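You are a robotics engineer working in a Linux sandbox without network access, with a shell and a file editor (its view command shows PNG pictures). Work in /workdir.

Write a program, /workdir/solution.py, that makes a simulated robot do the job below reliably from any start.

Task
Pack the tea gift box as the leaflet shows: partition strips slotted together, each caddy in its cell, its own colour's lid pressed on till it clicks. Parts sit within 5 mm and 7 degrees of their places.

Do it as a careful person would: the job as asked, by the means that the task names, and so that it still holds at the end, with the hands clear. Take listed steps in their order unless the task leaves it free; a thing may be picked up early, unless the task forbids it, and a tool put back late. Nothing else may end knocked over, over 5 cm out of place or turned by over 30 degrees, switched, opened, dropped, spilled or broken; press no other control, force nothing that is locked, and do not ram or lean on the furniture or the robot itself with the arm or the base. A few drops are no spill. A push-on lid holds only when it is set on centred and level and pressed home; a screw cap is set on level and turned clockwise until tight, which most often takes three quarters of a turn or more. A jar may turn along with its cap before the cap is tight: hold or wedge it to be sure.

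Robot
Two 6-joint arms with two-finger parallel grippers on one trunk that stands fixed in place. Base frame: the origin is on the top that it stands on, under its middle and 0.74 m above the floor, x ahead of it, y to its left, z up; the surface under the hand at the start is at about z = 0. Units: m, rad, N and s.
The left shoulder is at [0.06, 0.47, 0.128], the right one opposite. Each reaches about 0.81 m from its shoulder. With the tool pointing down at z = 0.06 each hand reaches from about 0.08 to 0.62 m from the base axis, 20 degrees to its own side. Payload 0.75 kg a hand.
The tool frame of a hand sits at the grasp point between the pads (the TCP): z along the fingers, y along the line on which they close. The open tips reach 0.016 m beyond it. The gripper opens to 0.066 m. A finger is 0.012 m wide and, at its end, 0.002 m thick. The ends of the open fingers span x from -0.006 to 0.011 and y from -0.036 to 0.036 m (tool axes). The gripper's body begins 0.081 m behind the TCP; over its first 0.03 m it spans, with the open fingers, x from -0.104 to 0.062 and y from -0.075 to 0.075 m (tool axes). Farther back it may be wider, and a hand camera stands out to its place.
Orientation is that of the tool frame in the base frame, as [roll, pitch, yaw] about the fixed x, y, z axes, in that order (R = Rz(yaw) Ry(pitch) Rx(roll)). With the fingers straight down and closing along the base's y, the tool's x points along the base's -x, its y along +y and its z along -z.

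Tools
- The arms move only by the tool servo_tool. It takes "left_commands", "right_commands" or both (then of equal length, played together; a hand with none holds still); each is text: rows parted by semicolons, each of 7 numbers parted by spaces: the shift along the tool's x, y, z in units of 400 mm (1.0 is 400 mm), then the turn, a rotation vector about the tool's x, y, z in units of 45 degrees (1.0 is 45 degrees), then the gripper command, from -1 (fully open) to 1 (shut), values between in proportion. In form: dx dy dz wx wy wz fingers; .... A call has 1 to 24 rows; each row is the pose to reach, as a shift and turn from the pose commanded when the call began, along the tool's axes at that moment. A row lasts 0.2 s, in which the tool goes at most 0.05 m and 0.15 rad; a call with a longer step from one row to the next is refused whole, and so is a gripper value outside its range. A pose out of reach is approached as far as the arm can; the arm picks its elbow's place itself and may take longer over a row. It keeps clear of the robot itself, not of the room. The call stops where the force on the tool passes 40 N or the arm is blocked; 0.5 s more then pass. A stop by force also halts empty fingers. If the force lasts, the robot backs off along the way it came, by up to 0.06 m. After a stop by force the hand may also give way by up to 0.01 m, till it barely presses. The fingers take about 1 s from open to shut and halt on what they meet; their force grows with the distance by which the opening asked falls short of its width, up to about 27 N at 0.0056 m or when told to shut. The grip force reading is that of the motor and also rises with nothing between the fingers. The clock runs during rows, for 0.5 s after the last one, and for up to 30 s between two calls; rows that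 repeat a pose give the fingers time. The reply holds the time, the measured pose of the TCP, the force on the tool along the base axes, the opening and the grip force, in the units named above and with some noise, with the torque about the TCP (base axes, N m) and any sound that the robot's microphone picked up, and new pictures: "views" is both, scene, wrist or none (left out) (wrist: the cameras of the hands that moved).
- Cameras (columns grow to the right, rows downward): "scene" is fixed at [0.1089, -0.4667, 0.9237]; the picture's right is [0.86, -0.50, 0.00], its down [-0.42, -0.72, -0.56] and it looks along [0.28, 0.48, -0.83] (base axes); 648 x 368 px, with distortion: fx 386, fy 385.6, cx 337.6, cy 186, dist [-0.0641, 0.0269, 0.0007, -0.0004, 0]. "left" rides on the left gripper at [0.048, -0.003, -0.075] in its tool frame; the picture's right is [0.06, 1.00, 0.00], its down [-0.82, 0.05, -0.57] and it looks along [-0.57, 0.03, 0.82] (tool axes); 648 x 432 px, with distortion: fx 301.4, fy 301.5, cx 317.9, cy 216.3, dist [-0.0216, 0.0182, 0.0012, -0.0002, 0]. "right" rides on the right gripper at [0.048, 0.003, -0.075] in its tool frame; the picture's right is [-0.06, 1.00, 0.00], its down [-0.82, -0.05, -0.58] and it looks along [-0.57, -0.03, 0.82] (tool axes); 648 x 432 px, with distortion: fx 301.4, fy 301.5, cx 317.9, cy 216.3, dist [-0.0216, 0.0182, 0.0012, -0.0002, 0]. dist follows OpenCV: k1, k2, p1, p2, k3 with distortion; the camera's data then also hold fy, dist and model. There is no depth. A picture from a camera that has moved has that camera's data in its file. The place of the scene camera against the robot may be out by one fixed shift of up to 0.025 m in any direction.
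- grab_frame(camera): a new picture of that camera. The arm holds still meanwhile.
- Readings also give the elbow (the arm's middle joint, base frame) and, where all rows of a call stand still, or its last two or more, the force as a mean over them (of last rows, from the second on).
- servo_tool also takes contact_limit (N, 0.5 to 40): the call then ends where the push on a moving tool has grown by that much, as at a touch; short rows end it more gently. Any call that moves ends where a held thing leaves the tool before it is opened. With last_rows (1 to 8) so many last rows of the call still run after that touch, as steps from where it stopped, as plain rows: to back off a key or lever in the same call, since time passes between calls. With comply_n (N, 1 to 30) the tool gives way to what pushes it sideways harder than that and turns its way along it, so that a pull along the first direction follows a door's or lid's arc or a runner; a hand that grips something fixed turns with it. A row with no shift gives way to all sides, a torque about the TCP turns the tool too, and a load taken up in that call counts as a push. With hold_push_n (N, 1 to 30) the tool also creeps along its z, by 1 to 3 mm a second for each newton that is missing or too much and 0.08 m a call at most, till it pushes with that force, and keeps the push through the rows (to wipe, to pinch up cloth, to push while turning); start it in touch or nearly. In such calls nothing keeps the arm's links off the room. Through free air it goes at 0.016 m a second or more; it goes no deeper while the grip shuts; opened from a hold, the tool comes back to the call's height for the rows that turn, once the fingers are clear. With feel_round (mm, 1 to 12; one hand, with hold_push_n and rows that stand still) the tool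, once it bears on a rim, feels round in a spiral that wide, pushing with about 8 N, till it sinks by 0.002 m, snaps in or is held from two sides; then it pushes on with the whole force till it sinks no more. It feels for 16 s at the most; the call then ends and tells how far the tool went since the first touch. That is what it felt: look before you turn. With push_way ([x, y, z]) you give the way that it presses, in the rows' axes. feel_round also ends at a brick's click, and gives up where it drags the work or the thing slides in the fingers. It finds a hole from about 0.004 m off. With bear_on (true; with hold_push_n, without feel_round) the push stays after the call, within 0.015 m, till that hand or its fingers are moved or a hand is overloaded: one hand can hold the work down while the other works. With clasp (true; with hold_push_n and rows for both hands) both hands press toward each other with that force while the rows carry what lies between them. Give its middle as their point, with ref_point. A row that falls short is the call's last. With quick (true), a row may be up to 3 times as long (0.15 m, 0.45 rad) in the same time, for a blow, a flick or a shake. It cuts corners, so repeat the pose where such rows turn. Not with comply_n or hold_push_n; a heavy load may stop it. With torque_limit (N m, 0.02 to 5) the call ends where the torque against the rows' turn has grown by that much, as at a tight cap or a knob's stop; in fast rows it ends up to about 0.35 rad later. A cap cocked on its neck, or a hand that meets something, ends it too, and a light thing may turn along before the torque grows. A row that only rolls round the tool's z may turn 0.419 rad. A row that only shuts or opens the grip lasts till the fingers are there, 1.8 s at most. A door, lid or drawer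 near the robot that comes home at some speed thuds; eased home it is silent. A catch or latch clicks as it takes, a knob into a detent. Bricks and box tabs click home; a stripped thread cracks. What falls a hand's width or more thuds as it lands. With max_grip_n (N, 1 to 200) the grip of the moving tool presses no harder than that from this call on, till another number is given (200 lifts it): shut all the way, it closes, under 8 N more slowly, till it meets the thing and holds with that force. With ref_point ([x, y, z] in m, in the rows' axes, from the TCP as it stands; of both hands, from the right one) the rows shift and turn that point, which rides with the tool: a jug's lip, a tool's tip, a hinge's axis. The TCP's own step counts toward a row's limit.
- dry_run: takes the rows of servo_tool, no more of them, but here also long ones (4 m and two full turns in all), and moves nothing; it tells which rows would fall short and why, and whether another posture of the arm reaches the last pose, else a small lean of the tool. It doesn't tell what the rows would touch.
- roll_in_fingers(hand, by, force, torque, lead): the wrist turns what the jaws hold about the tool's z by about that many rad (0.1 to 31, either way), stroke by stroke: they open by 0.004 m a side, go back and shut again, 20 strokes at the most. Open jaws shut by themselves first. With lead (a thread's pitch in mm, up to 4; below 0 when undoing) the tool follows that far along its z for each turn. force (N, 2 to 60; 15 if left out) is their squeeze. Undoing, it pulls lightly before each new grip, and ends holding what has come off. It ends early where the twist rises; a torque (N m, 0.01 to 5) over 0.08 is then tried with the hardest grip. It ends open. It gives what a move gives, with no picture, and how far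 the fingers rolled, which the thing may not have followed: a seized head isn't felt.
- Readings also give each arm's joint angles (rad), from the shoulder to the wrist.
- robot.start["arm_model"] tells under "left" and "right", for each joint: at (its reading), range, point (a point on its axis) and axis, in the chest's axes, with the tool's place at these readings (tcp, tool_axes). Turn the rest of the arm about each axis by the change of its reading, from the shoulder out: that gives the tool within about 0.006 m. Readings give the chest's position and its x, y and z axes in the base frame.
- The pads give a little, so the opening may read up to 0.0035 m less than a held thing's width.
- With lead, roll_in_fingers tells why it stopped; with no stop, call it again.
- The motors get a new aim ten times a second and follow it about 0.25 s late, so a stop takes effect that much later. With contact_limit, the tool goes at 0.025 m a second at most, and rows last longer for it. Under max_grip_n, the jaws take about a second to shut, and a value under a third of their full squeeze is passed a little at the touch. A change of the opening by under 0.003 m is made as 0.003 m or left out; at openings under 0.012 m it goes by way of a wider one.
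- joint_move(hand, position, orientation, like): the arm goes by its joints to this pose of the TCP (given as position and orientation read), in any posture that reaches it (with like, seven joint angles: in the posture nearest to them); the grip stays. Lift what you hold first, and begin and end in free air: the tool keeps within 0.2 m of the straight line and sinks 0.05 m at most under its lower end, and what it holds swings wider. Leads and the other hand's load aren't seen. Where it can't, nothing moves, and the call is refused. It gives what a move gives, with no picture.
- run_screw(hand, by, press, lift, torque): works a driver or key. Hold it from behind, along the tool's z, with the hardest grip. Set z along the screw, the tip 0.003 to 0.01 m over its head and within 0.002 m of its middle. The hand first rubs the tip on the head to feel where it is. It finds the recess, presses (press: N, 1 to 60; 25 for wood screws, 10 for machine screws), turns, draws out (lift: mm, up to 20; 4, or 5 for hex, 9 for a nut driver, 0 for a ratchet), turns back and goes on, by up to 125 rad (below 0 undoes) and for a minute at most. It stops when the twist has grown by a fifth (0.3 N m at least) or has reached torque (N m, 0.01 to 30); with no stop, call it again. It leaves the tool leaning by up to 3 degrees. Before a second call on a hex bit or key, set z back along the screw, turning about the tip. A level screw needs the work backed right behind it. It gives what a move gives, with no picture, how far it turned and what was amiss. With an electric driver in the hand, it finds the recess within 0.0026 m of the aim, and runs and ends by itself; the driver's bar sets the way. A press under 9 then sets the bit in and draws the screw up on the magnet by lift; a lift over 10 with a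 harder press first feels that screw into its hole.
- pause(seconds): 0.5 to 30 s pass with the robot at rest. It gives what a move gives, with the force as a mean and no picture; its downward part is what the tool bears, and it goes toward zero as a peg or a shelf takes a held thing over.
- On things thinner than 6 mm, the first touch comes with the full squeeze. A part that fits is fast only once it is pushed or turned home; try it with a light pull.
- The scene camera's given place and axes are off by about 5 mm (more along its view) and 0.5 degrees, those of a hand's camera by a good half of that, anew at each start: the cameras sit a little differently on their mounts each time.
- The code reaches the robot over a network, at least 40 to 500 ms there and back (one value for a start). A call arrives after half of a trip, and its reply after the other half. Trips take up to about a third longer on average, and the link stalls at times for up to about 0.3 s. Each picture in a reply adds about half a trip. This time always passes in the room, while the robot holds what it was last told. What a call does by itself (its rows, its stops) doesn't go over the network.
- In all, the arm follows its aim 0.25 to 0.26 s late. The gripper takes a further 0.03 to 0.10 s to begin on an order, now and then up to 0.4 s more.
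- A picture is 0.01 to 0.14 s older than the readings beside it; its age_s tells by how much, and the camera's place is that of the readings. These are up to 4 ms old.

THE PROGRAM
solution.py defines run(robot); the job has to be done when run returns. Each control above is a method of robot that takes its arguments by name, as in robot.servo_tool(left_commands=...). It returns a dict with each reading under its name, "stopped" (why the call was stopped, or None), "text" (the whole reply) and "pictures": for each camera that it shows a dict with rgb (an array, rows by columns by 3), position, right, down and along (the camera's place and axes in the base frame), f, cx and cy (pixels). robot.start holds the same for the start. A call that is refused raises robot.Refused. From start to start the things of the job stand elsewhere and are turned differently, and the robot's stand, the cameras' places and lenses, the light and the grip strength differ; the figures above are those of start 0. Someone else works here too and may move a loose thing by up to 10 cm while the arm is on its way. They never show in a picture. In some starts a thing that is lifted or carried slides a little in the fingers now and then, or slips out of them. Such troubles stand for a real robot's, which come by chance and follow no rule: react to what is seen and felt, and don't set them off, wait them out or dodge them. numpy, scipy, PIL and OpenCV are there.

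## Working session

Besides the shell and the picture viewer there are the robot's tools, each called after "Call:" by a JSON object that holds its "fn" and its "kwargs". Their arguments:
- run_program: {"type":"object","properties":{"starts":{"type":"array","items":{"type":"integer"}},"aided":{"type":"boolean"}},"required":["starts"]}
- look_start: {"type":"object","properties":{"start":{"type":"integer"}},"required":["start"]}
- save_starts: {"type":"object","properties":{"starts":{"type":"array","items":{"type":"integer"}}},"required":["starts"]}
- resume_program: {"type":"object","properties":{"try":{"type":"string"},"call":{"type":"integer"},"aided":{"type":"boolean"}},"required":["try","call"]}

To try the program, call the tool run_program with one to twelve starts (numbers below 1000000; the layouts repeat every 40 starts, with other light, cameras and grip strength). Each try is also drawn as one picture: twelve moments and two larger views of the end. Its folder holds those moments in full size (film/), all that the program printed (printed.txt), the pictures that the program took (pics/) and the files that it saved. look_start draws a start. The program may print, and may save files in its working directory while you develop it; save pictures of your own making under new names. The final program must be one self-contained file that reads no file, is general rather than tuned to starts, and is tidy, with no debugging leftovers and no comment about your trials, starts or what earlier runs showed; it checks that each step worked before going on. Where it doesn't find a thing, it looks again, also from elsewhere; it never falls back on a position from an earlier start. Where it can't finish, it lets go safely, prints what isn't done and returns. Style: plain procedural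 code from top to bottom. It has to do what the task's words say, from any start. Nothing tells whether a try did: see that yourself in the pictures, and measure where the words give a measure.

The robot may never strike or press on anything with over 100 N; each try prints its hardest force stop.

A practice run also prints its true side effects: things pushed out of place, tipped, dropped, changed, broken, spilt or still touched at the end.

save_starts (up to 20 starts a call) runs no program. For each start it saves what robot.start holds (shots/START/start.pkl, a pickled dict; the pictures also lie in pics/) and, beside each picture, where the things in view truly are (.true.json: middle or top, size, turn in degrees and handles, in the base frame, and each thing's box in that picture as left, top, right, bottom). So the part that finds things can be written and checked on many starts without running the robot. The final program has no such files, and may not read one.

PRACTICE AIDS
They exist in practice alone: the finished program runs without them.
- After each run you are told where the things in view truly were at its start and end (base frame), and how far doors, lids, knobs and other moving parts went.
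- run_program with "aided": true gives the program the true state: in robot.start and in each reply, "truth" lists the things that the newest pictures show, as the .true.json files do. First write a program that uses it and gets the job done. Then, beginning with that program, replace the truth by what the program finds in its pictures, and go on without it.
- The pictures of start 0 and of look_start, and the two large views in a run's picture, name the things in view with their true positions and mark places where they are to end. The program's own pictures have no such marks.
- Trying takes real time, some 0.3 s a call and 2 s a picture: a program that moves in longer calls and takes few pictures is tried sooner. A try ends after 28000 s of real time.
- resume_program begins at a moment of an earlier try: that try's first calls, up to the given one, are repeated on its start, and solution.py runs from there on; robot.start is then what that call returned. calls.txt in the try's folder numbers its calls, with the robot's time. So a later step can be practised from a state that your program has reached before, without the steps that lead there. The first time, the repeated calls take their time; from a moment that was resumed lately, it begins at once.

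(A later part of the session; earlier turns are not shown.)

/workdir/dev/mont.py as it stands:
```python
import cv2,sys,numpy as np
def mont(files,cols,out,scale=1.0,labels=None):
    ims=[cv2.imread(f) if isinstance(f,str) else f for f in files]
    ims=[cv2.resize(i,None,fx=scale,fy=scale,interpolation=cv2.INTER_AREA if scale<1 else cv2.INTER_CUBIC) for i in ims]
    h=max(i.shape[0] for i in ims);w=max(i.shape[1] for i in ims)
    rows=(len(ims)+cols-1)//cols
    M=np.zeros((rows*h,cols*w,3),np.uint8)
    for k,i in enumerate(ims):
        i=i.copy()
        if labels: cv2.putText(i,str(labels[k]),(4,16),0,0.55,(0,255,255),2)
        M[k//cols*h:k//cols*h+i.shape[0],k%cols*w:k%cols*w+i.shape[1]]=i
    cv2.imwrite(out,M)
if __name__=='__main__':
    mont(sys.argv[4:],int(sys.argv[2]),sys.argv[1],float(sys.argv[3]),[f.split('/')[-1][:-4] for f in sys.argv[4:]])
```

```bash
cd /workdir/runs/004_start0; ls . pics film; cut -c1-900 printed.txt | head -30; cat calls.txt | cut -c1-200
```

```text
.:
calls.txt
film
film.png
log.pkl
pics
printed.txt
solution.py

film:
00_0s.png
01_6s.png
02_6s.png
03_12s.png
04_12s.png
05_18s.png
06_18s.png
07_26s.png
08_26s.png
09_26s.png
10_26s.png
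11_26s.png

pics:
000_left.json
000_left.png
000_right.json
000_right.png
000_scene.json
000_scene.png
001_right.json
001_right.png
002_left.json
002_left.png
003_left.json
003_left.png
005_left.json
005_left.png
006_left.json
006_left.png
007_left.json
007_left.png
009_left.json
009_left.png
010_left.json
010_left.png
012_left.json
012_left.png
013_left.json
013_left.png
014_left.json
014_left.png
016_scene.json
016_scene.png
/workdir/runs/004_start0 ['.link', 'solution.py', 'printed.txt', 'pics'] ['Refused', 'start']
[{'name': 'long partition strip', 'centre': [0.497, -0.05, 0.031], 'size': [0.218, 0.004, 0.046], 'yaw': -90.0, 'tilt': 0, 'foot_top_z': [0.008, 0.054]}, {'name': 'short partition strip', 'centre': [0.234, -0.05, 0.031], 'size': [0.103, 0.004, 0.046], 'yaw': -90.0, 'tilt': 0, 'foot_top_z': [0.008, 0.054]}, {'name': 'short partition strip', 'centre': [0.272, -0.05, 0.031], 'size': [0.103, 0.004, 0.046], 'yaw': -90.0, 'tilt': 0, 'foot_top_z': [0.008, 0.054]}, {'name': 'short partition strip', 'centre': [0.31, -0.05, 0.031], 'size': [0.103, 0.004, 0.046], 'yaw': -90.0, 'tilt': 0, 'foot_top_z': [0.008, 0.054]}, {'name': 'tea caddy', 'centre': [0.546, 0.212, 0.039], 'size': [0.046, 0.046, 0.07], 'yaw': 67.0, 'tilt': 14, 'foot_top_z': [-0.002, 0.08]}, {'name': 'tea caddy', 'centre': [0.25, 0.132, 0.043], 'size': [0.046, 0.046, 0.07], 'yaw': 33.0, 'tilt': 0, 'foot_top_z': [0.008, 0.078]}, {'nam
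right t 2.4 err mm [ 0.9  0.2 -1.9] deg [ 0.15  0.29 -0.09] F [8.4, 5.3, 5.9] None
time: 2.4
left_position: [0.3201, 0.1485, 0.2229]
left_orientation: [3.129, -0.009, 3.138]
left_contact_force: [1.2, -2.0, 2.7]
left_mean force: [2.37, -3.03, 1.8]
left_torque: [0.09, -0.02, 0.01]
left_gripper_width: 0.0659
left_gripper_force: 0.1
left_joint angles: [0.892, 0.195, 0.0, 1.335, 0.0, 1.627, 0.887]
left_elbow: [0.133, 0.379, 0.411]
right_position: [0.3009, -0.3498, 0.2481]
right_orientation: [3.139, -0.005, 3.14]
right_contact_force: [8.4, 5.3, 5.9]
right_mean force: [8.12, 4.46, 5.82]
right_torque: [-0.26, 0.28, -0.05]
right_gripper_width: 0.0659
right_gripper_force: 0.1
right_joint angles: [0.457, -0.293, 0.0, 1.812, 0.005, 1.627, 0.459]
right_elbow: [0.0329, -0.483, 0.432]
right joints allow a turn about the tool's z of: [2.443, -3.491]
chest position: [0.0002, 0.0001, 0.128]
chest axes: [[1.0, 0.0, 0.0], [0.0, 1.0, 0.0], [0.0, 0.0, 1.0]]
{'stopped': None, 'time': 2.4, 'left_position': [0.3201, 0.1485, 0.2229], 'left_orientation': [3.129, -0.009, 3.138], 'left_contact_force': [1.2, -2.0, 2.7], 'left_mean force': [2.37, -3.03, 1.8], 'left_torque': [0.09, -0.02, 0.01], 'left_gripper_width': 0.0659, 'left_gripper_force': 0.1, 'left_joint angles': [0.892, 0.195, 0.0, 1.335, 0.0, 1.627, 0.887], 'left_elbow': [0.133, 0.379, 0.411], 'right_position': [0.3009, -0.3498, 0.2481], 'right_orientation': [3.139, -0.005, 3.14], 'right_contact_force': [8.4, 5.3, 5.9], 'right_mean force': [8.12, 4.46, 5.82], 'right_torque': [-0.26, 0.28, -0.05], 'right_gripper_width': 0.0659, 'right_gripper_force': 0.1, 'right_joint angles': [0.457, -0.293, 0.0, 1.812, 0.005, 1.627, 0.459], 'right_elbow': [0.0329, -0.483, 0.432], "right joints allow a turn about the tool's z of": [2.443, -3.491], 'chest position':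 [0.0002, 0.0001, 0.128], 'chest axes': [[
left t 4.0 err mm [-56.2 109.9   4.1] deg [  0.14 -11.06  -0.66] F [-4.5, 5.1, -1.6] None
left t 6.0 err mm [-42.6 110.7 -18.2] deg [  1.18 -10.09  -0.5 ] F [6.6, -12.7, 0.2] None
left t 8.0 err mm [-43.3 112.4   9.7] deg [  0.3  -10.83  -0.17] F [-10.4, 14.0, -5.9] None
left t 9.7 err mm [-52.  106.1  -0.8] deg [  1.29 -10.03  -0.36] F [9.8, -16.7, 3.4] None
1 2.4 s servo_tool
2 4.0 s servo_tool
3 6.0 s servo_tool
4 8.0 s servo_tool
5 9.7 s servo_tool
6 12.2 s servo_tool
7 14.0 s servo_tool
8 17.9 s servo_tool
9 19.7 s servo_tool
10 21.8 s servo_tool
11 25.8 s servo_tool
12 26.0 s grab_frame
```

View /workdir/runs/004_start0/film.png

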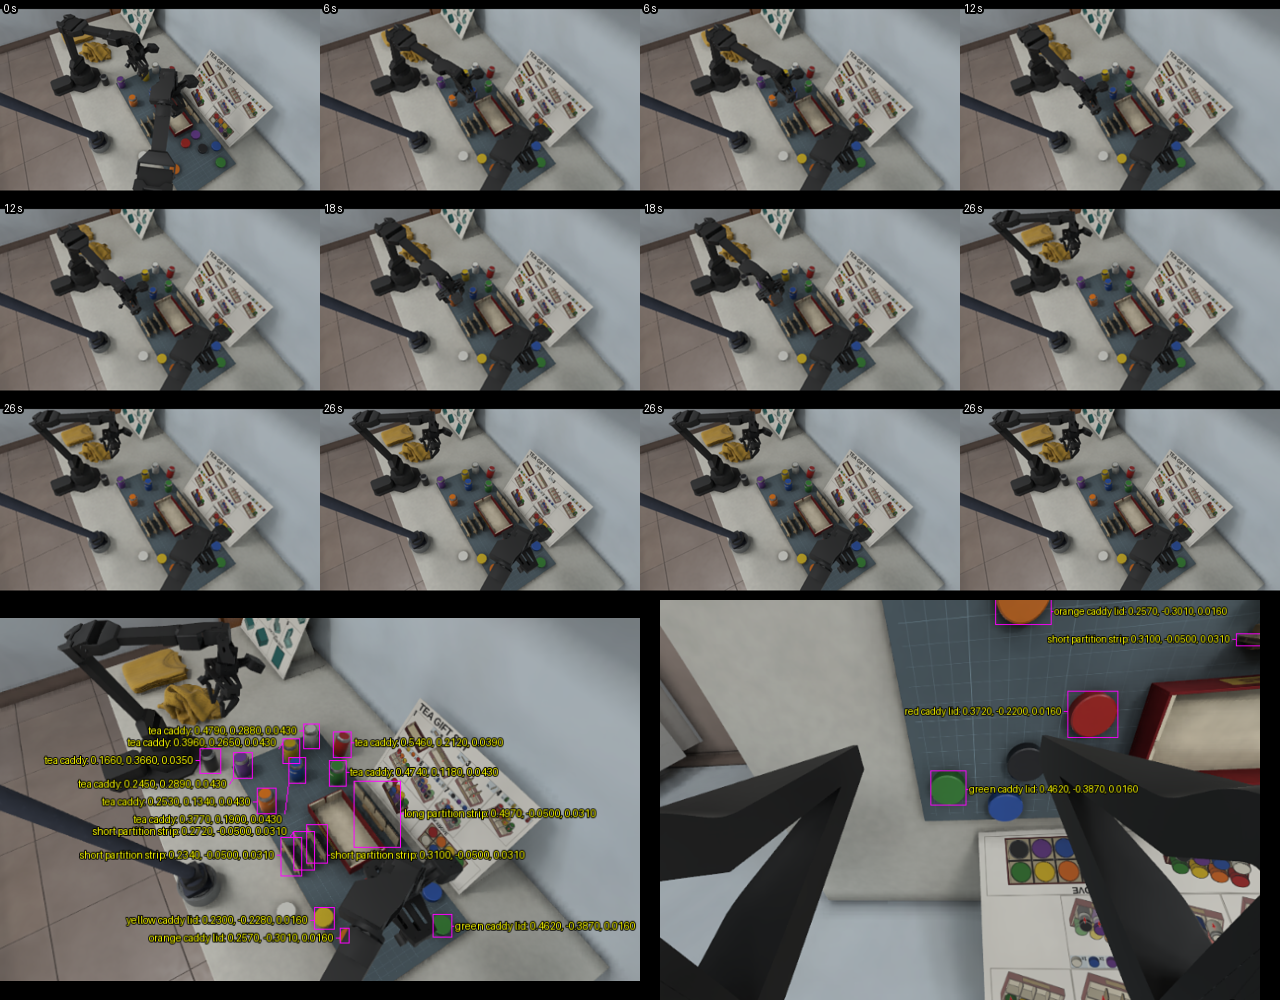

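```bash
cd /workdir/runs/004_start0; python3 -c "
import pickle
L=pickle.load(open('log.pkl','rb'))
print(L[1][3]['text'])
print([k for k in L[1][3]])
print(L[2][3]['text'][:300])
"; ls -la .link 2>/dev/null; cd ../..; python3 -c "
import pickle,numpy as np
for s in [0,1,7,14,20]:
    d=pickle.load(open(f'shots/{s}/start.pkl','rb'))
    for c in ['left','right']:
        p=d['pictures'][c]
        from scipy.spatial.transform import Rotation as Ro
        R=Ro.from_euler('xyz',d[c+'_orientation']).as_matrix()
        print(s,c,p['f'],p['fy'],p['cx'],p['cy'],p['dist'],np.round(R.T@(p['position']-d[c+'_position']),4),np.round(R.T@p['along'],3),np.round(R.T@p['right'],3))
        m=d['arm_model'][c];print('    ',m['point'][1],m['range'][1], np.round(np.array(m['tcp'])+[0,0,.128]-d[c+'_position'],4))
"
```

```text
time: 4.0
left_position: [0.3638, 0.0599, 0.2241]
left_orientation: [3.138, -0.156, 3.131]
left_contact_force: [-4.5, 5.1, -1.6]
left_torque: [-0.1, -0.17, 0.03]
left_gripper_width: 0.0659
left_gripper_force: 0.1
left_joint angles: [0.887, 0.841, 0.0, 0.253, 0.14, 2.145, 0.946]
left_elbow: [0.226, 0.2658, 0.284]
left hand out of reach, approached as far as the arm can: row 4 (row 4: the arm is stretched; short by 0.012 m and 0.017 rad)
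right_position: [0.3008, -0.35, 0.248]
right_orientation: [3.139, -0.005, 3.14]
right_contact_force: [8.1, 5.0, 5.3]
right_torque: [-0.25, 0.21, 0.0]
right_gripper_width: 0.0659
right_gripper_force: 0.0
right_joint angles: [0.457, -0.293, 0.0, 1.813, 0.007, 1.625, 0.459]
right_elbow: [0.0329, -0.483, 0.432]
left joints allow a turn about the tool's z of: [4.014, -2.094]
chest position: [0.0002, 0.0001, 0.128]
chest axes: [[1.0, 0.0, 0.0], [0.0, 1.0, 0.0], [0.0, 0.0, 1.0]]
['stopped', 'text', 'time', 'left_position', 'left_orientation', 'left_contact_force', 'left_torque', 'left_gripper_width', 'left_gripper_force', 'left_joint angles', 'left_elbow', 'left hand out of reach, approached as far as the arm can', 'right_position', 'right_orientation', 'right_contact_force', 'right_torque', 'right_gripper_width', 'right_gripper_force', 'right_joint angles', 'right_elbow', "left joints allow a turn about the tool's z of", 'chest position', 'chest axes', 'truth', 'pictures']
time: 6.0
left_position: [0.3174, 0.0607, 0.1318]
left_orientation: [3.12, 0.176, 3.131]
left_contact_force: [6.6, -12.7, 0.2]
left_mean force: [6.28, -12.74, -0.36]
left_torque: [0.27, 0.25, 0.05]
left_gripper_width: 0.0659
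left_gripper_force: 0.1
left_joint angles: [1.077, 0.408, 0.0, 1.335, -0.16
0 left 301.4 301.5 317.9 216.3 [-0.0216  0.0182  0.0012 -0.0002  0.    ] [ 0.0477 -0.0028 -0.0747] [-0.576  0.033  0.817] [0.059 0.998 0.001]
     [0.06, 0.47, 0.0] [-1.81514, 1.22173] [-0.0002  0.      0.0001]
0 right 301.4 301.5 317.9 216.3 [-0.0216  0.0182  0.0012 -0.0002  0.    ] [ 0.0469  0.0029 -0.0742] [-0.576 -0.035  0.817] [-0.06   0.998  0.001]
     [0.06, -0.47, 0.0] [-1.81514, 1.22173] [ 0.0001 -0.0002 -0.0001]
1 left 301.4 301.5 317.9 216.3 [-0.0216  0.0182  0.0012 -0.0002  0.    ] [ 0.0473 -0.003  -0.0746] [-0.575  0.035  0.818] [0.061 0.998 0.001]
     [0.06, 0.47, 0.0] [-1.81514, 1.22173] [ 0.0002  0.     -0.0001]
1 right 301.4 301.5 317.9 216.3 [-0.0216  0.0182  0.0012 -0.0002  0.    ] [ 0.0477  0.0035 -0.0743] [-0.575 -0.034  0.817] [-0.06   0.998 -0.   ]
     [0.06, -0.47, 0.0] [-1.81514, 1.22173] [0.0001 0.0001 0.    ]
7 left 301.4 301.5 317.9 216.3 [-0.0216  0.0182  0.0012 -0.0002  0.    ] [ 0.0474 -0.0032 -0.0747] [-0.573  0.036  0.819] [ 0.06   0.998 -0.002]
     [0.06, 0.47, 0.0] [-1.81514, 1.22173] [ 0.0001 -0.0002  0.    ]
7 right 301.4 301.5 317.9 216.3 [-0.0216  0.0182  0.0012 -0.0002  0.    ] [ 0.0476  0.0035 -0.0743] [-0.572 -0.034  0.82 ] [-0.059  0.998 -0.   ]
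     [0.06, -0.47, 0.0] [-1.81514, 1.22173] [ 0.     -0.0002 -0.0001]
14 left 301.4 301.5 317.9 216.3 [-0.0216  0.0182  0.0012 -0.0002  0.    ] [ 0.0475 -0.0027 -0.0748] [-0.574  0.035  0.818] [ 0.061  0.998 -0.   ]
     [0.06, 0.47, 0.0] [-1.81514, 1.22173] [0.     0.0002 0.    ]
14 right 301.4 301.5 317.9 216.3 [-0.0216  0.0182  0.0012 -0.0002  0.    ] [ 0.0479  0.0031 -0.0743] [-0.575 -0.034  0.817] [-0.061  0.998 -0.001]
     [0.06, -0.47, 0.0] [-1.81514, 1.22173] [0. 0. 0.]
20 left 301.4 301.5 317.9 216.3 [-0.0216  0.0182  0.0012 -0.0002  0.    ] [ 0.0479 -0.0028 -0.0746] [-0.574  0.037  0.818] [ 0.061  0.998 -0.002]
     [0.06, 0.47, 0.0] [-1.81514, 1.22173] [-0.0002  0.      0.0001]
20 right 301.4 301.5 317.9 216.3 [-0.0216  0.0182  0.0012 -0.0002  0.    ] [ 0.0478  0.0034 -0.0742] [-0.574 -0.033  0.818] [-0.059  0.998 -0.002]
     [0.06, -0.47, 0.0] [-1.81514, 1.22173] [-0.0001 -0.0001  0.    ]
```

```bash
cd /workdir; cat > dev/kin.py <<'E'
import numpy as np
from scipy.spatial.transform import Rotation as Ro
SH={'left':np.array([0.06,0.47,0.128]),'right':np.array([0.06,-0.47,0.128])}
def rx(a): c,s=np.cos(a),np.sin(a); return np.array([[1,0,0],[0,c,-s],[0,s,c]])
def ry(a): c,s=np.cos(a),np.sin(a); return np.array([[c,0,s],[0,1,0],[-s,0,c]])
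def rz(a): c,s=np.cos(a),np.sin(a); return np.array([[c,-s,0],[s,c,0],[0,0,1]])
def sgn(h): return np.array([-1,1,1,-1,1,-1.]) if h=='left' else np.ones(6)
def fk(h,q):
    R=rz(q[0])@ry(q[1]); e=SH[h]+R@[0.06,0,0.3]
    R=R@ry(q[2]); w=e+R@[0,0,0.3]
    R=R@rz(q[3])@ry(q[4])@rz(q[5])
    return w+R@[0,0,0.1997],R,e,w
def pose(r,h):
    return np.array(r[h+'_position']), Ro.from_euler('xyz',r[h+'_orientation']).as_matrix()
def ik(h,p,R):
    w=np.asarray(p)-0.1997*R[:,2]-SH[h]
    q1=np.arctan2(w[1],w[0]); d=np.linalg.norm(w); L1=np.hypot(.06,.3)
    if d>L1+.3: return None
    b=np.arccos((d*d-L1*L1-.09)/(2*L1*.3)); a0=np.arctan2(.06,.3)
    q2=np.arctan2(np.hypot(w[0],w[1]),w[2])-np.arctan2(.3*np.sin(b),L1+.3*np.cos(b))-a0
    q3=b+a0
    M=(rz(q1)@ry(q2+q3)).T@R
    return np.array([q1,q2,q3,np.arctan2(M[1,2],M[0,2]),np.arccos(M[2,2]),np.arctan2(M[2,1],-M[2,0])])
def down(yaw=0,tilt=0,roll=0):
    "yaw about z, tilt>0: fingers point along +heading"
    return rz(np.radians(yaw))@ry(-np.radians(tilt))@rx(np.radians(roll))@np.diag([-1.,1,-1])
E
python3 -c "
import sys;sys.path.insert(0,'dev')
from kin import *
import pickle
L=pickle.load(open('runs/004_start0/log.pkl','rb'))
for h,p,R,r in L:
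    p,R=pose(r,h); q=ik(h,p,R); print(h,np.round(q,3),np.array(r[h+'_joint angles'])[[0,1,3,4,5,6]], np.abs(fk(h,q)[0]-p).max())
"
```

```text
right [ 0.459 -0.295  1.814  0.005  1.625  0.461] [ 0.457 -0.293  1.812  0.005  1.627  0.459] 5.551115123125783e-17Traceback (most recent call last):
  File "<string>", line 7, in <module>
    p,R=pose(r,h); q=ik(h,p,R); print(h,np.round(q,3),np.array(r[h+'_joint angles'])[[0,1,3,4,5,6]], np.abs(fk(h,q)[0]-p).max())
                                        ~~~~~~~~^^^^^
    return _wrapfunc(a, 'round', decimals=decimals, out=out)
    return _wrapit(obj, method, *args, **kwds)
    result = getattr(arr, method)(*args, **kwds)
TypeError: unsupported operand type(s) for *: 'NoneType' and 'float'
```

```bash
cd /workdir; python3 -c "
import sys;sys.path.insert(0,'dev')
from kin import *
import pickle
L=pickle.load(open('runs/004_start0/log.pkl','rb'))
for h,p,R,r in L:
    p,R=pose(r,h); qr=np.array(r[h+'_joint angles'])[[0,1,3,4,5,6]]*sgn(h); pf,Rf,e,w=fk(h,qr); print(h,np.round(qr,3),np.round((pf-p)*1000,1),np.round(Ro.from_matrix(Rf@R.T).as_rotvec(),3),np.round((e-r[h+'_elbow'])*1000,1))
"
```

```text
right [ 0.457 -0.293  1.812  0.005  1.627  0.459] [ 0.5 -0.4  0.3] [-0.     0.001 -0.   ] [0.9 0.1 0.5]
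left [-0.887  0.841  0.253 -0.14   2.145 -0.946] [ 0.2  0.  -0.4] [-0.001 -0.001 -0.   ] [ 0.5 -0.1 -0.7]
left [-1.077  0.408  1.335  0.168  1.335 -1.101] [ 0.  -0.5 -0.2] [-0.     0.001 -0.001] [ 0.4 -0.2 -0.5]
left [-0.923  0.571  0.974  0.154  1.485 -0.923] [ 0.3 -0.4 -0.1] [-0.001 -0.001 -0.002] [ 0.2 -0.6 -0.2]
left [-1.052  0.436  1.143  0.473  1.33  -1.103] [ 0.2 -0.2 -0.1] [0.    0.002 0.001] [-0.3 -0.4 -0.2]
left [-1.25   0.337  1.592  0.202  1.178 -1.319] [-0.3 -0.1 -0.7] [ 0.002  0.002 -0.001] [ 0.1 -1.1 -0.7]
left [-1.396  0.302  1.702  0.211  1.134 -1.48 ] [-0.1 -0.6 -0.3] [-0.     0.002 -0.001] [ 0.6 -0.2 -0.4]
left [-1.133  0.223  1.747  0.195  1.122  0.363] [ 0.5 -0.1  0.2] [0.001 0.001 0.   ] [-0.1 -0.2  0.1]
left [-0.972  0.309  1.539  0.169  1.194  0.548] [ 0.6 -0.2  0.2] [ 0.001  0.    -0.001] [ 0.5 -0.6 -0.4]
left [-0.785  0.552  1.009  0.134  1.452  0.782] [ 0.1 -0.5 -0.4] [-0.     0.    -0.001] [ 0.2 -0.3 -0. ]
left [-0.421 -0.281  1.899 -0.138  1.827 -0.426] [ 0.6 -0.2 -0. ] [ 0.001 -0.001 -0.002] [ 0.7 -0.5 -0. ]
```

```bash
cd /workdir; cat > dev/mv.py <<'E'
import numpy as np, pickle
from kin import *
class Arm:
    def __init__(s,robot):
        s.robot=robot; s.r=robot.start; s.cmd={h:pose(s.r,h) for h in SH}; s.log=[]; s.g={h:-1 for h in SH}
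    def go(s,h,p,R,g=None,views='none',hold=2,v=0.03,quiet=False,**kw):
        p=np.array(p,float)
        if g is not None: s.g[h]=g
        g=s.g[h]
        p0,R0=s.cmd[h]
        d=R0.T@(p-p0); w=Ro.from_matrix(R0.T@R).as_rotvec()
        n=int(max(np.linalg.norm(d)/v,np.linalg.norm(w)/0.12)+1)
        if n+hold>24:
            s.go(h,(p+p0)/2,R0@Ro.from_rotvec(w/2).as_matrix(),hold=0,v=v,quiet=True,**kw)
            return s.go(h,p,R,views=views,hold=hold,v=v,quiet=quiet,**kw)
        rows=[]
        for k in list(range(1,n+1))+[n]*hold:
            t=k/n
            rows.append(' '.join('%.6f'%x for x in [*(d*t/0.4),*(w*t/(np.pi/4)),g]))
        if views!='none': kw['views']=views
        r=s.robot.servo_tool(**{h+'_commands':';'.join(rows)},**kw)
        s.cmd[h]=(p,R); s.r=r
        pm,Rm=pose(r,h)
        short=[k for k in r if 'reach' in k]
        if short or r['stopped']: s.cmd[h]=(pm,Rm)
        if not quiet: print(h,'t',r['time'],np.round(p,4),'err',np.round((pm-p)*1000,1),'deg',np.round(np.degrees(Ro.from_matrix(Rm@R.T).as_rotvec()),2),'F',r[h+'_contact_force'],'w',r[h+'_gripper_width'],r['stopped'] or '',[r[k] for k in short] or '')
        s.log.append((h,p,R,r))
        return r
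    def save(s): pickle.dump(s.log,open('log.pkl','wb'))
def reach(h,p,R): return np.linalg.norm(np.array(p)-0.2*R[:,2]-SH[h])
E
cat > solution.py <<'E'
import sys; sys.path.insert(0,'/workdir/dev')
from mv import *
def run(robot):
    A=Arm(robot)
    T=[t for t in robot.start['truth'] if 'long' in t['name']][0]['centre']
    bx,by=T[0]-0.085,T[1]
    print(robot.dry_run(left_commands='0.1 0 0 0 0 0 -1;-1 0 0 0 0 0 -1')['text'])
    for h,o,sg in [('left','right',1),('right','left',-1)]:
        A.go(o,[0.28,-sg*0.42,0.25],down(0))
        poses=[([bx-0.04,by+sg*0.10,0.22],0,-5),([bx-0.06,by+sg*0.05,0.17],0,0),([bx-0.1,by+sg*0.03,0.14],0,0),([bx-0.15,by,0.14],0,0),([bx-0.2,by,0.14],0,0),
               ([bx-0.1,by+sg*0.05,0.14],-sg*45,0),([bx-0.03,by+sg*0.03,0.14],-sg*55,15),([bx,by,0.14],-sg*55,30),([bx-0.03,by+sg*0.08,0.14],-sg*90,0),([bx-0.02,by+sg*0.02,0.14],-sg*90,20),
               ([bx,by+sg*0.2,0.2],-sg*90,0),([bx-0.05,by+sg*0.3,0.25],-sg*70,0),([bx-0.05,by+sg*0.12,0.22],-sg*40,-15),([bx-0.1,by+sg*0.15,0.3],-sg*20,-15),
               ([bx-0.1,by+sg*0.3,0.25],0,-20),([bx-0.05,by+sg*0.2,0.2],0,-20),([bx-0.2,by+sg*0.2,0.2],0,-20),([bx-0.25,by+sg*0.15,0.18],0,0),([bx-0.15,by+sg*0.1,0.16],sg*30,0),([bx-0.06,by+sg*0.05,0.17],0,0)]
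        for p,y,t in poses:
            R=down(y,t)
            while reach(h,p,R)>0.59:
                p=np.array(p)+0.01*np.append((SH[h]-p)[:2]/np.linalg.norm((SH[h]-p)[:2]),0)
            A.go(h,p,R,views='wrist',hold=3)
    A.save()
E
```

```text
(no output)
```

Call:
{"fn": "run_program", "kwargs": {"starts": [10], "aided": true}}

```text
start 10: the program ran to its end; ended at 109 s after 43 calls; force stops 0; side effects: none; picture: runs/005_start10/film.png
truly, at the start (base frame, m): long partition strip middle [0.497, 0.0, 0.031], turned -90.0 degrees; short partition strip middle [0.234, 0.0, 0.031], turned -90.0 degrees; short partition strip middle [0.272, 0.0, 0.031], turned -90.0 degrees; short partition strip middle [0.31, 0.0, 0.031], turned -90.0 degrees; tea caddy middle [0.372, 0.246, 0.043], turned -102.0 degrees; tea caddy middle [0.292, 0.17, 0.043], turned -90.0 degrees; tea caddy middle [0.461, 0.311, 0.043], turned 10.0 degrees; tea caddy middle [0.478, 0.166, 0.043], turned -146.0 degrees; tea caddy middle [0.359, 0.313, 0.043], turned -77.0 degrees; tea caddy middle [0.372, 0.17, 0.043], turned -78.0 degrees; tea caddy middle [0.282, 0.357, 0.043], turned 5.0 degrees; tea caddy middle [0.192, 0.294, 0.035], turned 53.0 degrees; red caddy lid middle [0.338, -0.189, 0.016], turned 74.0 degrees; orange caddy lid middle [0.203, -0.306, 0.013], turned 89.0 degrees; yellow caddy lid middle [0.302, -0.392, 0.013], turned 62.0 degrees; green caddy lid middle [0.438, -0.265, 0.016], turned -71.0 degrees
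truly, at the end (base frame, m): long partition strip middle [0.497, 0.0, 0.031], turned -90.0 degrees; short partition strip middle [0.234, 0.0, 0.031], turned -90.0 degrees; short partition strip middle [0.272, 0.0, 0.031], turned -90.0 degrees; short partition strip middle [0.31, 0.0, 0.031], turned -90.0 degrees; tea caddy middle [0.372, 0.246, 0.043], turned -102.0 degrees; tea caddy middle [0.292, 0.17, 0.043], turned -90.0 degrees; tea caddy middle [0.461, 0.311, 0.043], turned 10.0 degrees; tea caddy middle [0.478, 0.166, 0.043], turned -146.0 degrees; tea caddy middle [0.359, 0.313, 0.043], turned -77.0 degrees; tea caddy middle [0.372, 0.17, 0.043], turned -78.0 degrees; tea caddy middle [0.282, 0.357, 0.043], turned 5.0 degrees; tea caddy middle [0.192, 0.294, 0.035], turned 53.0 degrees; red caddy lid middle [0.338, -0.189, 0.016], turned 74.0 degrees; orange caddy lid middle [0.203, -0.306, 0.013], turned 89.0 degrees; yellow caddy lid middle [0.302, -0.392, 0.013], turned 62.0 degrees; green caddy lid middle [0.438, -0.265, 0.016], turned -71.0 degrees
0.1] deg [-0.17 -0.23 -0.4 ] F [-5.9, 9.5, -1.8] w 0.0661  
left t 53.2 [0.352 0.05  0.17 ] err [-1.2  1.   0.4] deg [-0.09 -0.23  0.32] F [-9.6, 13.6, -5.7] w 0.0661  
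left t 57.1 [0.28 0.42 0.25] err [ 1.8 -0.3 -0.9] deg [-0.72 -0.23 -0.09] F [6.2, -2.1, 2.4] w 0.0661  
right t 61.0 [ 0.372 -0.1    0.22 ] err [ 1.4 -1.4  3.4] deg [ 0.32 -0.19  0.29] F [-11.7, -13.4, -8.6] w 0.0661  
right t 63.2 [ 0.352 -0.05   0.17 ] err [0.3 0.5 5.5] deg [0.38 0.   0.21] F [2.2, 1.7, 4.0] w 0.0661  
right t 65.1 [ 0.312 -0.03   0.14 ] err [ -0.5   0.3 -10.4] deg [-1.01  0.8   0.21] F [11.6, 18.7, 2.1] w 0.0661  
right t 67.1 [0.262 0.    0.14 ] err [-0.8  0.8 -1.3] deg [-0.09  0.11  0.21] F [-4.7, -10.5, -5.1] w 0.0661  
right t 69.1 [0.212 0.    0.14 ] err [ 0.2  1.5 -8.2] deg [-1.18  0.28  0.21] F [5.8, 19.1, 0.7] w 0.0661  
right t 72.2 [ 0.312 -0.05   0.14 ] err [ 0.2  0.3 -8.1] deg [-0.96  0.26  0.01] F [-2.0, -2.1, -5.3] w 0.0661  
right t 74.4 [ 0.382 -0.03   0.14 ] err [-1.4 -2.  -1.2] deg [-0.68  0.1  -0.27] F [-0.4, -0.3, 0.3] w 0.0661  
right t 76.6 [0.412 0.    0.14 ] err [-2.3  0.8 -5.8] deg [-0.81  0.6   0.23] F [7.7, 10.3, 1.9] w 0.0661  
right t 79.7 [ 0.382 -0.08   0.14 ] err [-1.4  1.3  2.7] deg [ 0.29  0.09 -0.01] F [-6.1, -7.6, -1.2] w 0.0661  
right t 82.0 [ 0.392 -0.02   0.14 ] err [-0.7  1.9  4.7] deg [ 0.28 -0.19  0.03] F [0.6, 1.5, 4.3] w 0.0661  
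right t 85.0 [ 0.412 -0.2    0.2  ] err [ 3.1  2.1 -7.4] deg [-0.12  0.78  0.1 ] F [12.8, 9.7, 1.9] w 0.0661  
right t 87.6 [ 0.362 -0.3    0.25 ] err [ 2.8  3.2 -2.5] deg [0.24 0.32 0.22] F [10.2, 5.9, 3.4] w 0.0661  
right t 90.6 [ 0.362 -0.12   0.22 ] err [ 0.8 -0.5  2.1] deg [ 0.23 -0.32  0.09] F [-12.5, -14.8, -8.9] w 0.0661  
right t 93.0 [ 0.312 -0.15   0.3  ] err [ 2.7  2.7 -6.9] deg [-0.26  0.46  0.23] F [13.8, 15.4, 8.7] w 0.0661  
right t 95.7 [ 0.312 -0.3    0.25 ] err [ 1.8 -0.4 -1.5] deg [-0.03  0.8   0.22] F [10.5, 5.1, 4.7] w 0.0661  
right t 98.3 [ 0.362 -0.2    0.2  ] err [-2.9 -2.4  0.9] deg [0.19 0.11 0.14] F [-9.3, -7.0, -3.1] w 0.0661  
right t 101.1 [ 0.212 -0.2    0.2  ] err [ 3.6 -1.1 -2.6] deg [-0.35 -0.    0.16] F [8.8, 8.3, 3.6] w 0.0661  
right t 103.3 [ 0.162 -0.15   0.18 ] err [ 1.9 -1.  -1.8] deg [-0.21 -0.29 -0.21] F [1.8, 4.2, 1.3] w 0.0661  
right t 105.9 [ 0.262 -0.1    0.16 ] err [-1.4 -2.2 -1. ] deg [ 0.31 -0.44  0.63] F [-5.3, -9.4, -2.8] w 0.0661  
right t 108.5 [ 0.352 -0.05   0.17 ] err [ 0.1 -1.6  1. ] deg [ 0.26 -0.12 -0.21] F [-9.8, -13.9, -5.1] w 0.0661
```

```bash
cd /workdir; head -22 runs/005_start10/printed.txt | cut -c1-200; python3 -c "
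import sys;sys.path.insert(0,'dev')
from mont import *
import pickle
L=pickle.load(open('runs/005_start10/log.pkl','rb'))
P=[r['pictures'][h]['rgb'][:,:,::-1] for h,p,R,r in L if r.get('pictures')]
print(len(P))
mont(P[:12],3,'tmp/m1.png',1.0,list(range(12)))
"
```

```text
left hand would fall short: row 2 (row 2: joint 5 at its end (1 is at the shoulder); short by 0.249 m and 0.0 rad; no clear posture reaches the last pose from here)
right t 3.5 [ 0.28 -0.42  0.25] err [ 2.7  0.2 -1. ] deg [0.61 0.12 0.15] F [7.7, 1.8, 2.5] w 0.0661  
left t 5.7 [0.372 0.1   0.22 ] err [-2.5 -0.5  1.7] deg [-0.02 -0.07 -0.09] F [-11.9, 12.7, -7.5] w 0.0661  
left t 7.9 [0.352 0.05  0.17 ] err [-0.9 -0.9  4.8] deg [-0.32  0.   -0.21] F [-0.3, 0.1, 3.2] w 0.0661  
left t 9.9 [0.312 0.03  0.14 ] err [ 0.4 -1.1 -6.8] deg [ 0.61  0.28 -0.32] F [7.9, -13.4, 2.4] w 0.0661  
left t 11.9 [0.262 0.    0.14 ] err [-1.8 -0.3  0.1] deg [-0.03 -0.23 -0.38] F [-5.9, 14.1, -4.0] w 0.0661  
left t 13.9 [0.212 0.    0.14 ] err [  0.8  -0.7 -10.3] deg [ 1.18  0.11 -0.26] F [6.3, -18.2, 1.4] w 0.0661  
left t 16.9 [0.312 0.05  0.14 ] err [ 0.1  0.4 -8.8] deg [1.08 0.38 0.21] F [0.3, 0.2, -4.1] w 0.0661  
left t 19.1 [0.382 0.03  0.14 ] err [ 0.2  1.1 -1.8] deg [ 0.42 -0.22  0.07] F [2.8, -6.4, 3.0] w 0.0661  
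left t 21.3 [0.412 0.    0.14 ] err [-0.4 -1.3 -6.3] deg [ 0.45  0.41 -0.03] F [6.4, -8.0, 2.2] w 0.0661  
left t 24.3 [0.382 0.08  0.14 ] err [ 0.  -0.7  1.7] deg [ 0.   -0.02  0.18] F [-11.4, 12.4, -3.5] w 0.0661  
left t 26.6 [0.392 0.02  0.14 ] err [ 0.6 -1.8  5.2] deg [ 0.06 -0.3  -0.17] F [-0.1, -0.9, 3.9] w 0.0661  
left t 29.6 [0.412 0.2   0.2  ] err [ 3.1 -0.9 -6.5] deg [-0.    0.89  0.3 ] F [12.7, -10.0, 2.1] w 0.0661  
left t 32.2 [0.362 0.3   0.25 ] err [ 2.  -0.5 -4.4] deg [-0.17  0.46 -0.39] F [10.2, -5.2, 4.0] w 0.0661  
left t 35.2 [0.362 0.12  0.22 ] err [-0.2  1.   2.2] deg [-0.21 -0.11  0.11] F [-10.8, 12.6, -6.8] w 0.0661  
left t 37.5 [0.312 0.15  0.3  ] err [ 3.5 -2.9 -7. ] deg [0.47 0.39 0.11] F [13.7, -14.6, 8.2] w 0.0661  
left t 40.4 [0.312 0.3   0.25 ] err [ 2.3  0.5 -3.8] deg [-0.09  0.51 -0.06] F [9.4, -5.2, 2.3] w 0.0661  
left t 43.0 [0.362 0.2   0.2  ] err [0.  2.3 0.4] deg [-0.19  0.11 -0.14] F [-9.6, 7.7, -2.7] w 0.0661  
left t 45.8 [0.212 0.2   0.2  ] err [ 2.5  0.3 -1.5] deg [ 0.19 -0.   -0.16] F [7.3, -7.9, 2.6] w 0.0661  
left t 48.1 [0.162 0.15  0.18 ] err [ 2.2 -1.7  0.3] deg [ 0.21 -0.   -0.32] F [2.0, -4.1, 2.1] w 0.0661  
left t 50.6 [0.262 0.1   0.16 ] err [-0.8  2.9 -0.1] deg [-0.17 -0.23 -0.4 ] F [-5.9, 9.5, -1.8] w 0.0661  
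left t 53.2 [0.352 0.05  0.17 ] err [-1.2  1.   0.4] deg [-0.09 -0.23  0.32] F [-9.6, 13.6, -5.7] w 0.0661  
40
```

View /workdir/tmp/m1.png

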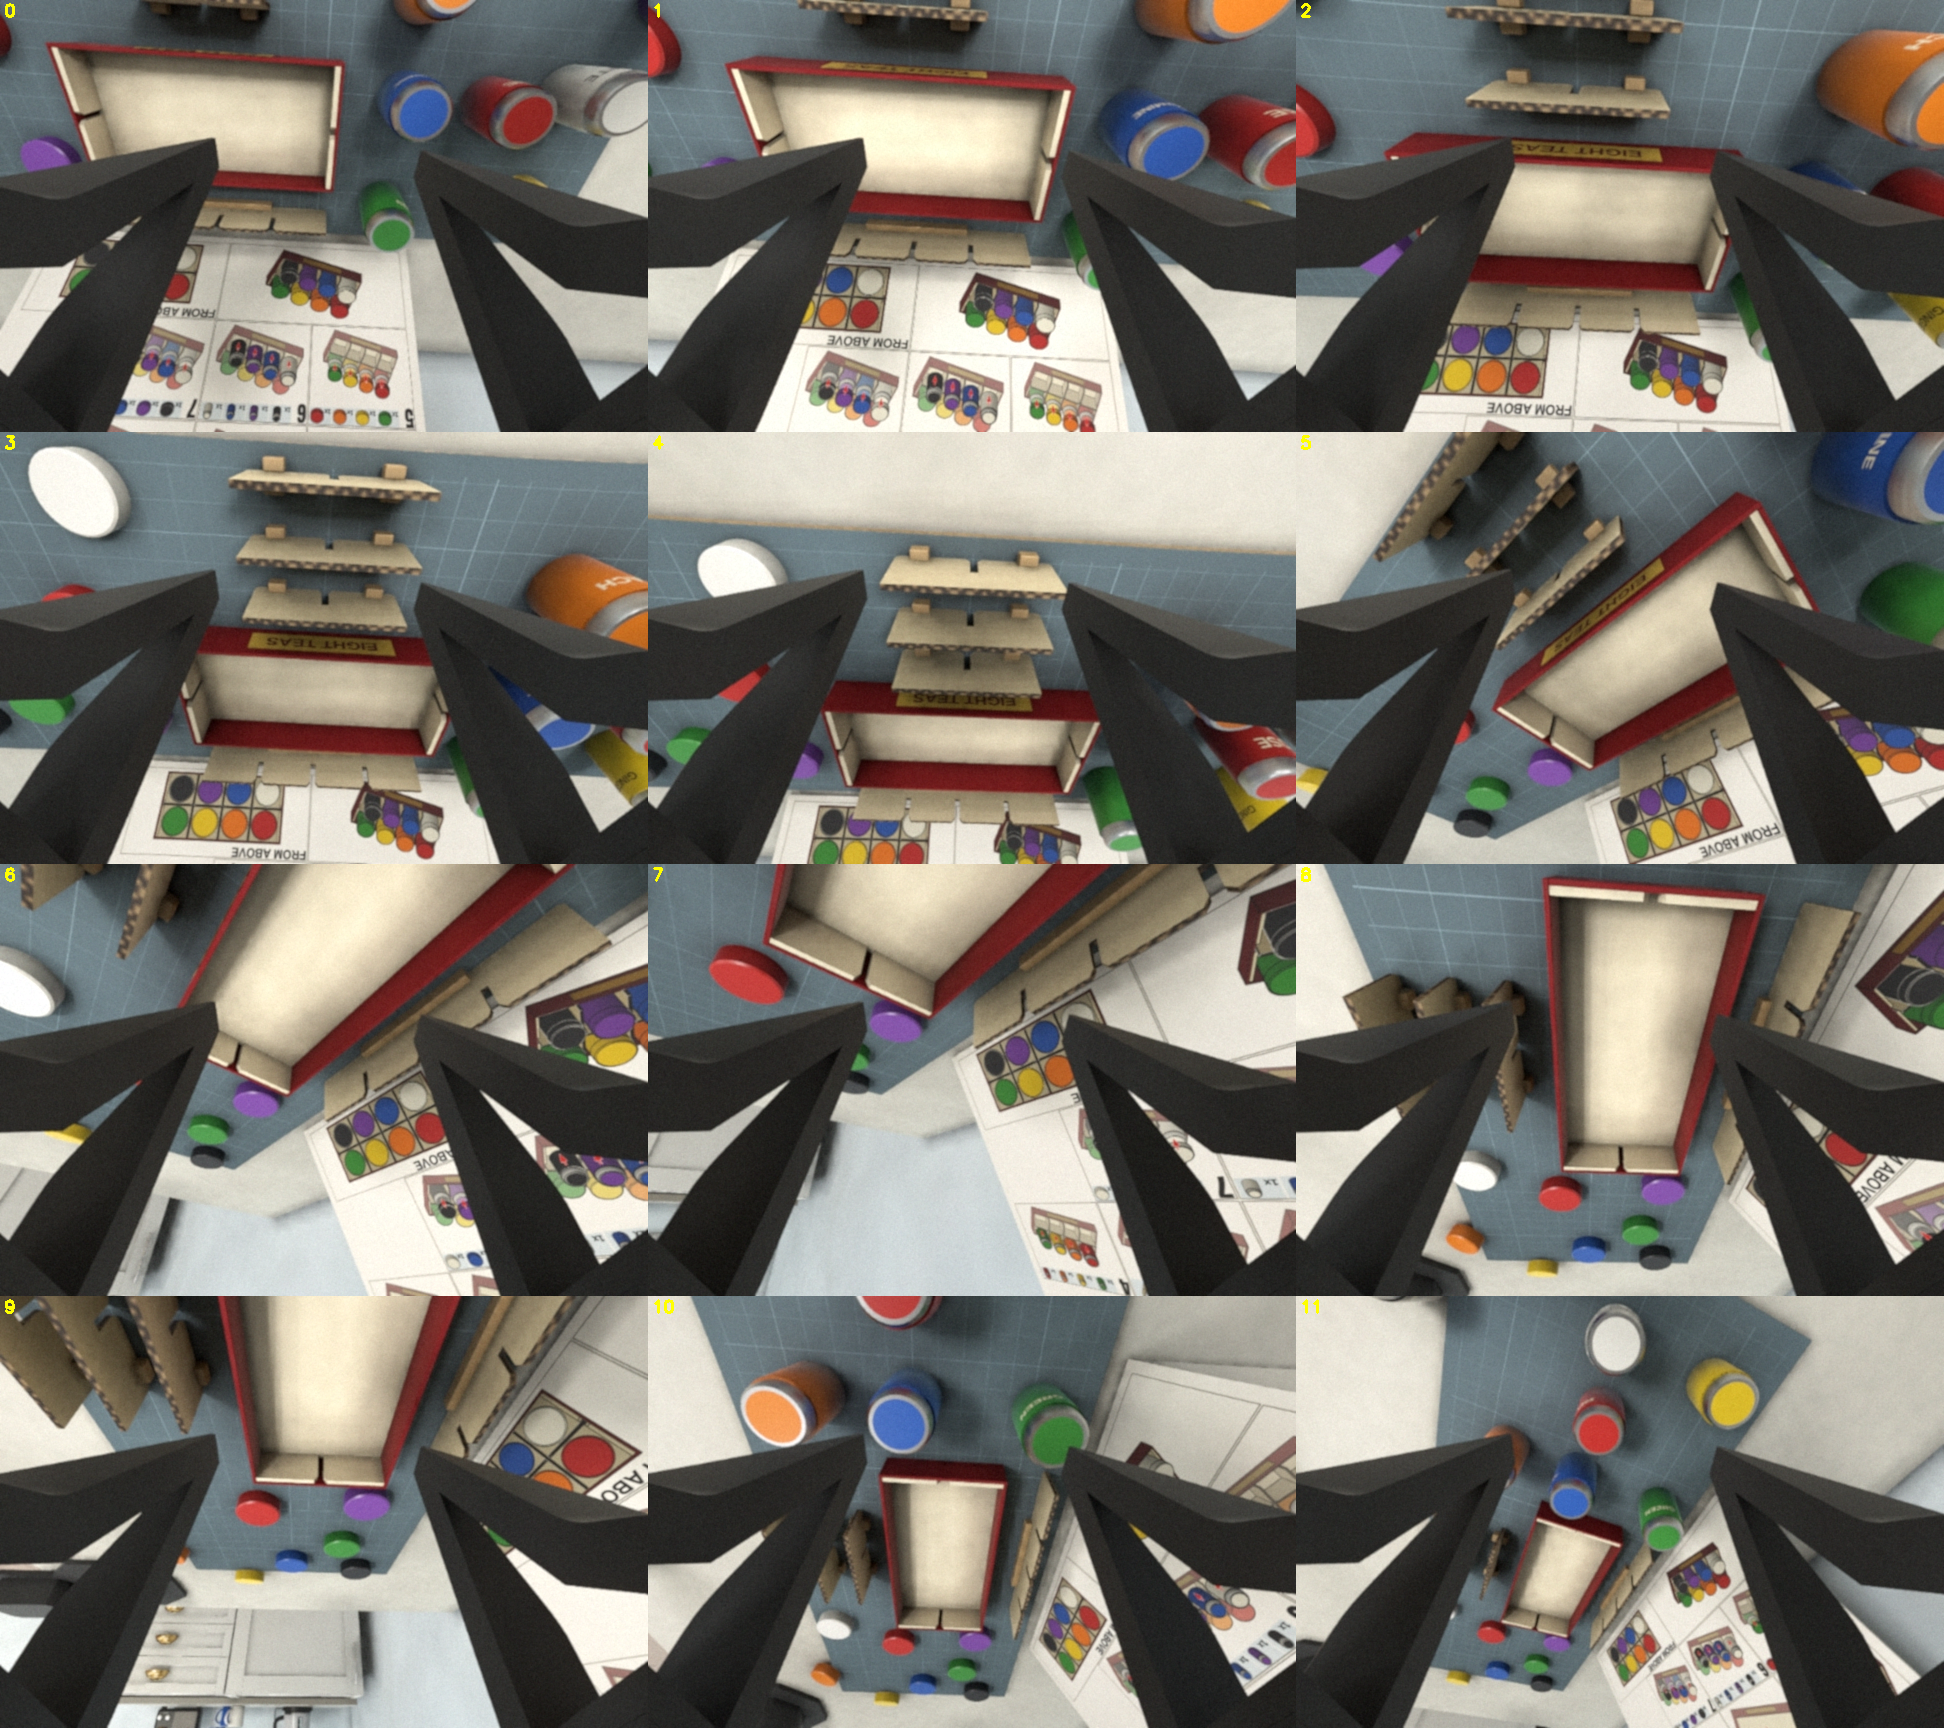

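```bash
cd /workdir; cat > dev/viz.py <<'E'
import cv2,numpy as np,pickle
from mont import mont
def load(run):
    L=pickle.load(open(f'/workdir/runs/{run}/log.pkl','rb'))
    return [(h,r['pictures'][h],r) for h,p,R,r in L if r.get('pictures')]
def crop(rgb,x0,y0,x1,y1,s,grid=True):
    im=cv2.resize(rgb[y0:y1,x0:x1,::-1],None,fx=s,fy=s,interpolation=cv2.INTER_CUBIC)
    if grid:
        for x in range((x0+19)//20*20,x1,20):
            cv2.line(im,(int((x-x0+.5)*s),0),(int((x-x0+.5)*s),8),(0,255,255),1); cv2.putText(im,str(x),(int((x-x0+.5)*s)-12,20),0,.4,(0,255,255),1)
        for y in range((y0+19)//20*20,y1,20):
            cv2.line(im,(0,int((y-y0+.5)*s)),(8,int((y-y0+.5)*s)),(0,255,255),1); cv2.putText(im,str(y),(10,int((y-y0+.5)*s)+4),0,.4,(0,255,255),1)
    return im
E
python3 -c "
import sys;sys.path.insert(0,'dev')
from viz import *
P=load('005_start10')
mont([crop(P[1][1]['rgb'],60,40,460,280,3),crop(P[3][1]['rgb'],170,0,470,240,3),crop(P[7][1]['rgb'],110,0,510,240,3),crop(P[8][1]['rgb'],220,0,520,240,3)],2,'tmp/m1.png')
"
```

```text
(no output)
```

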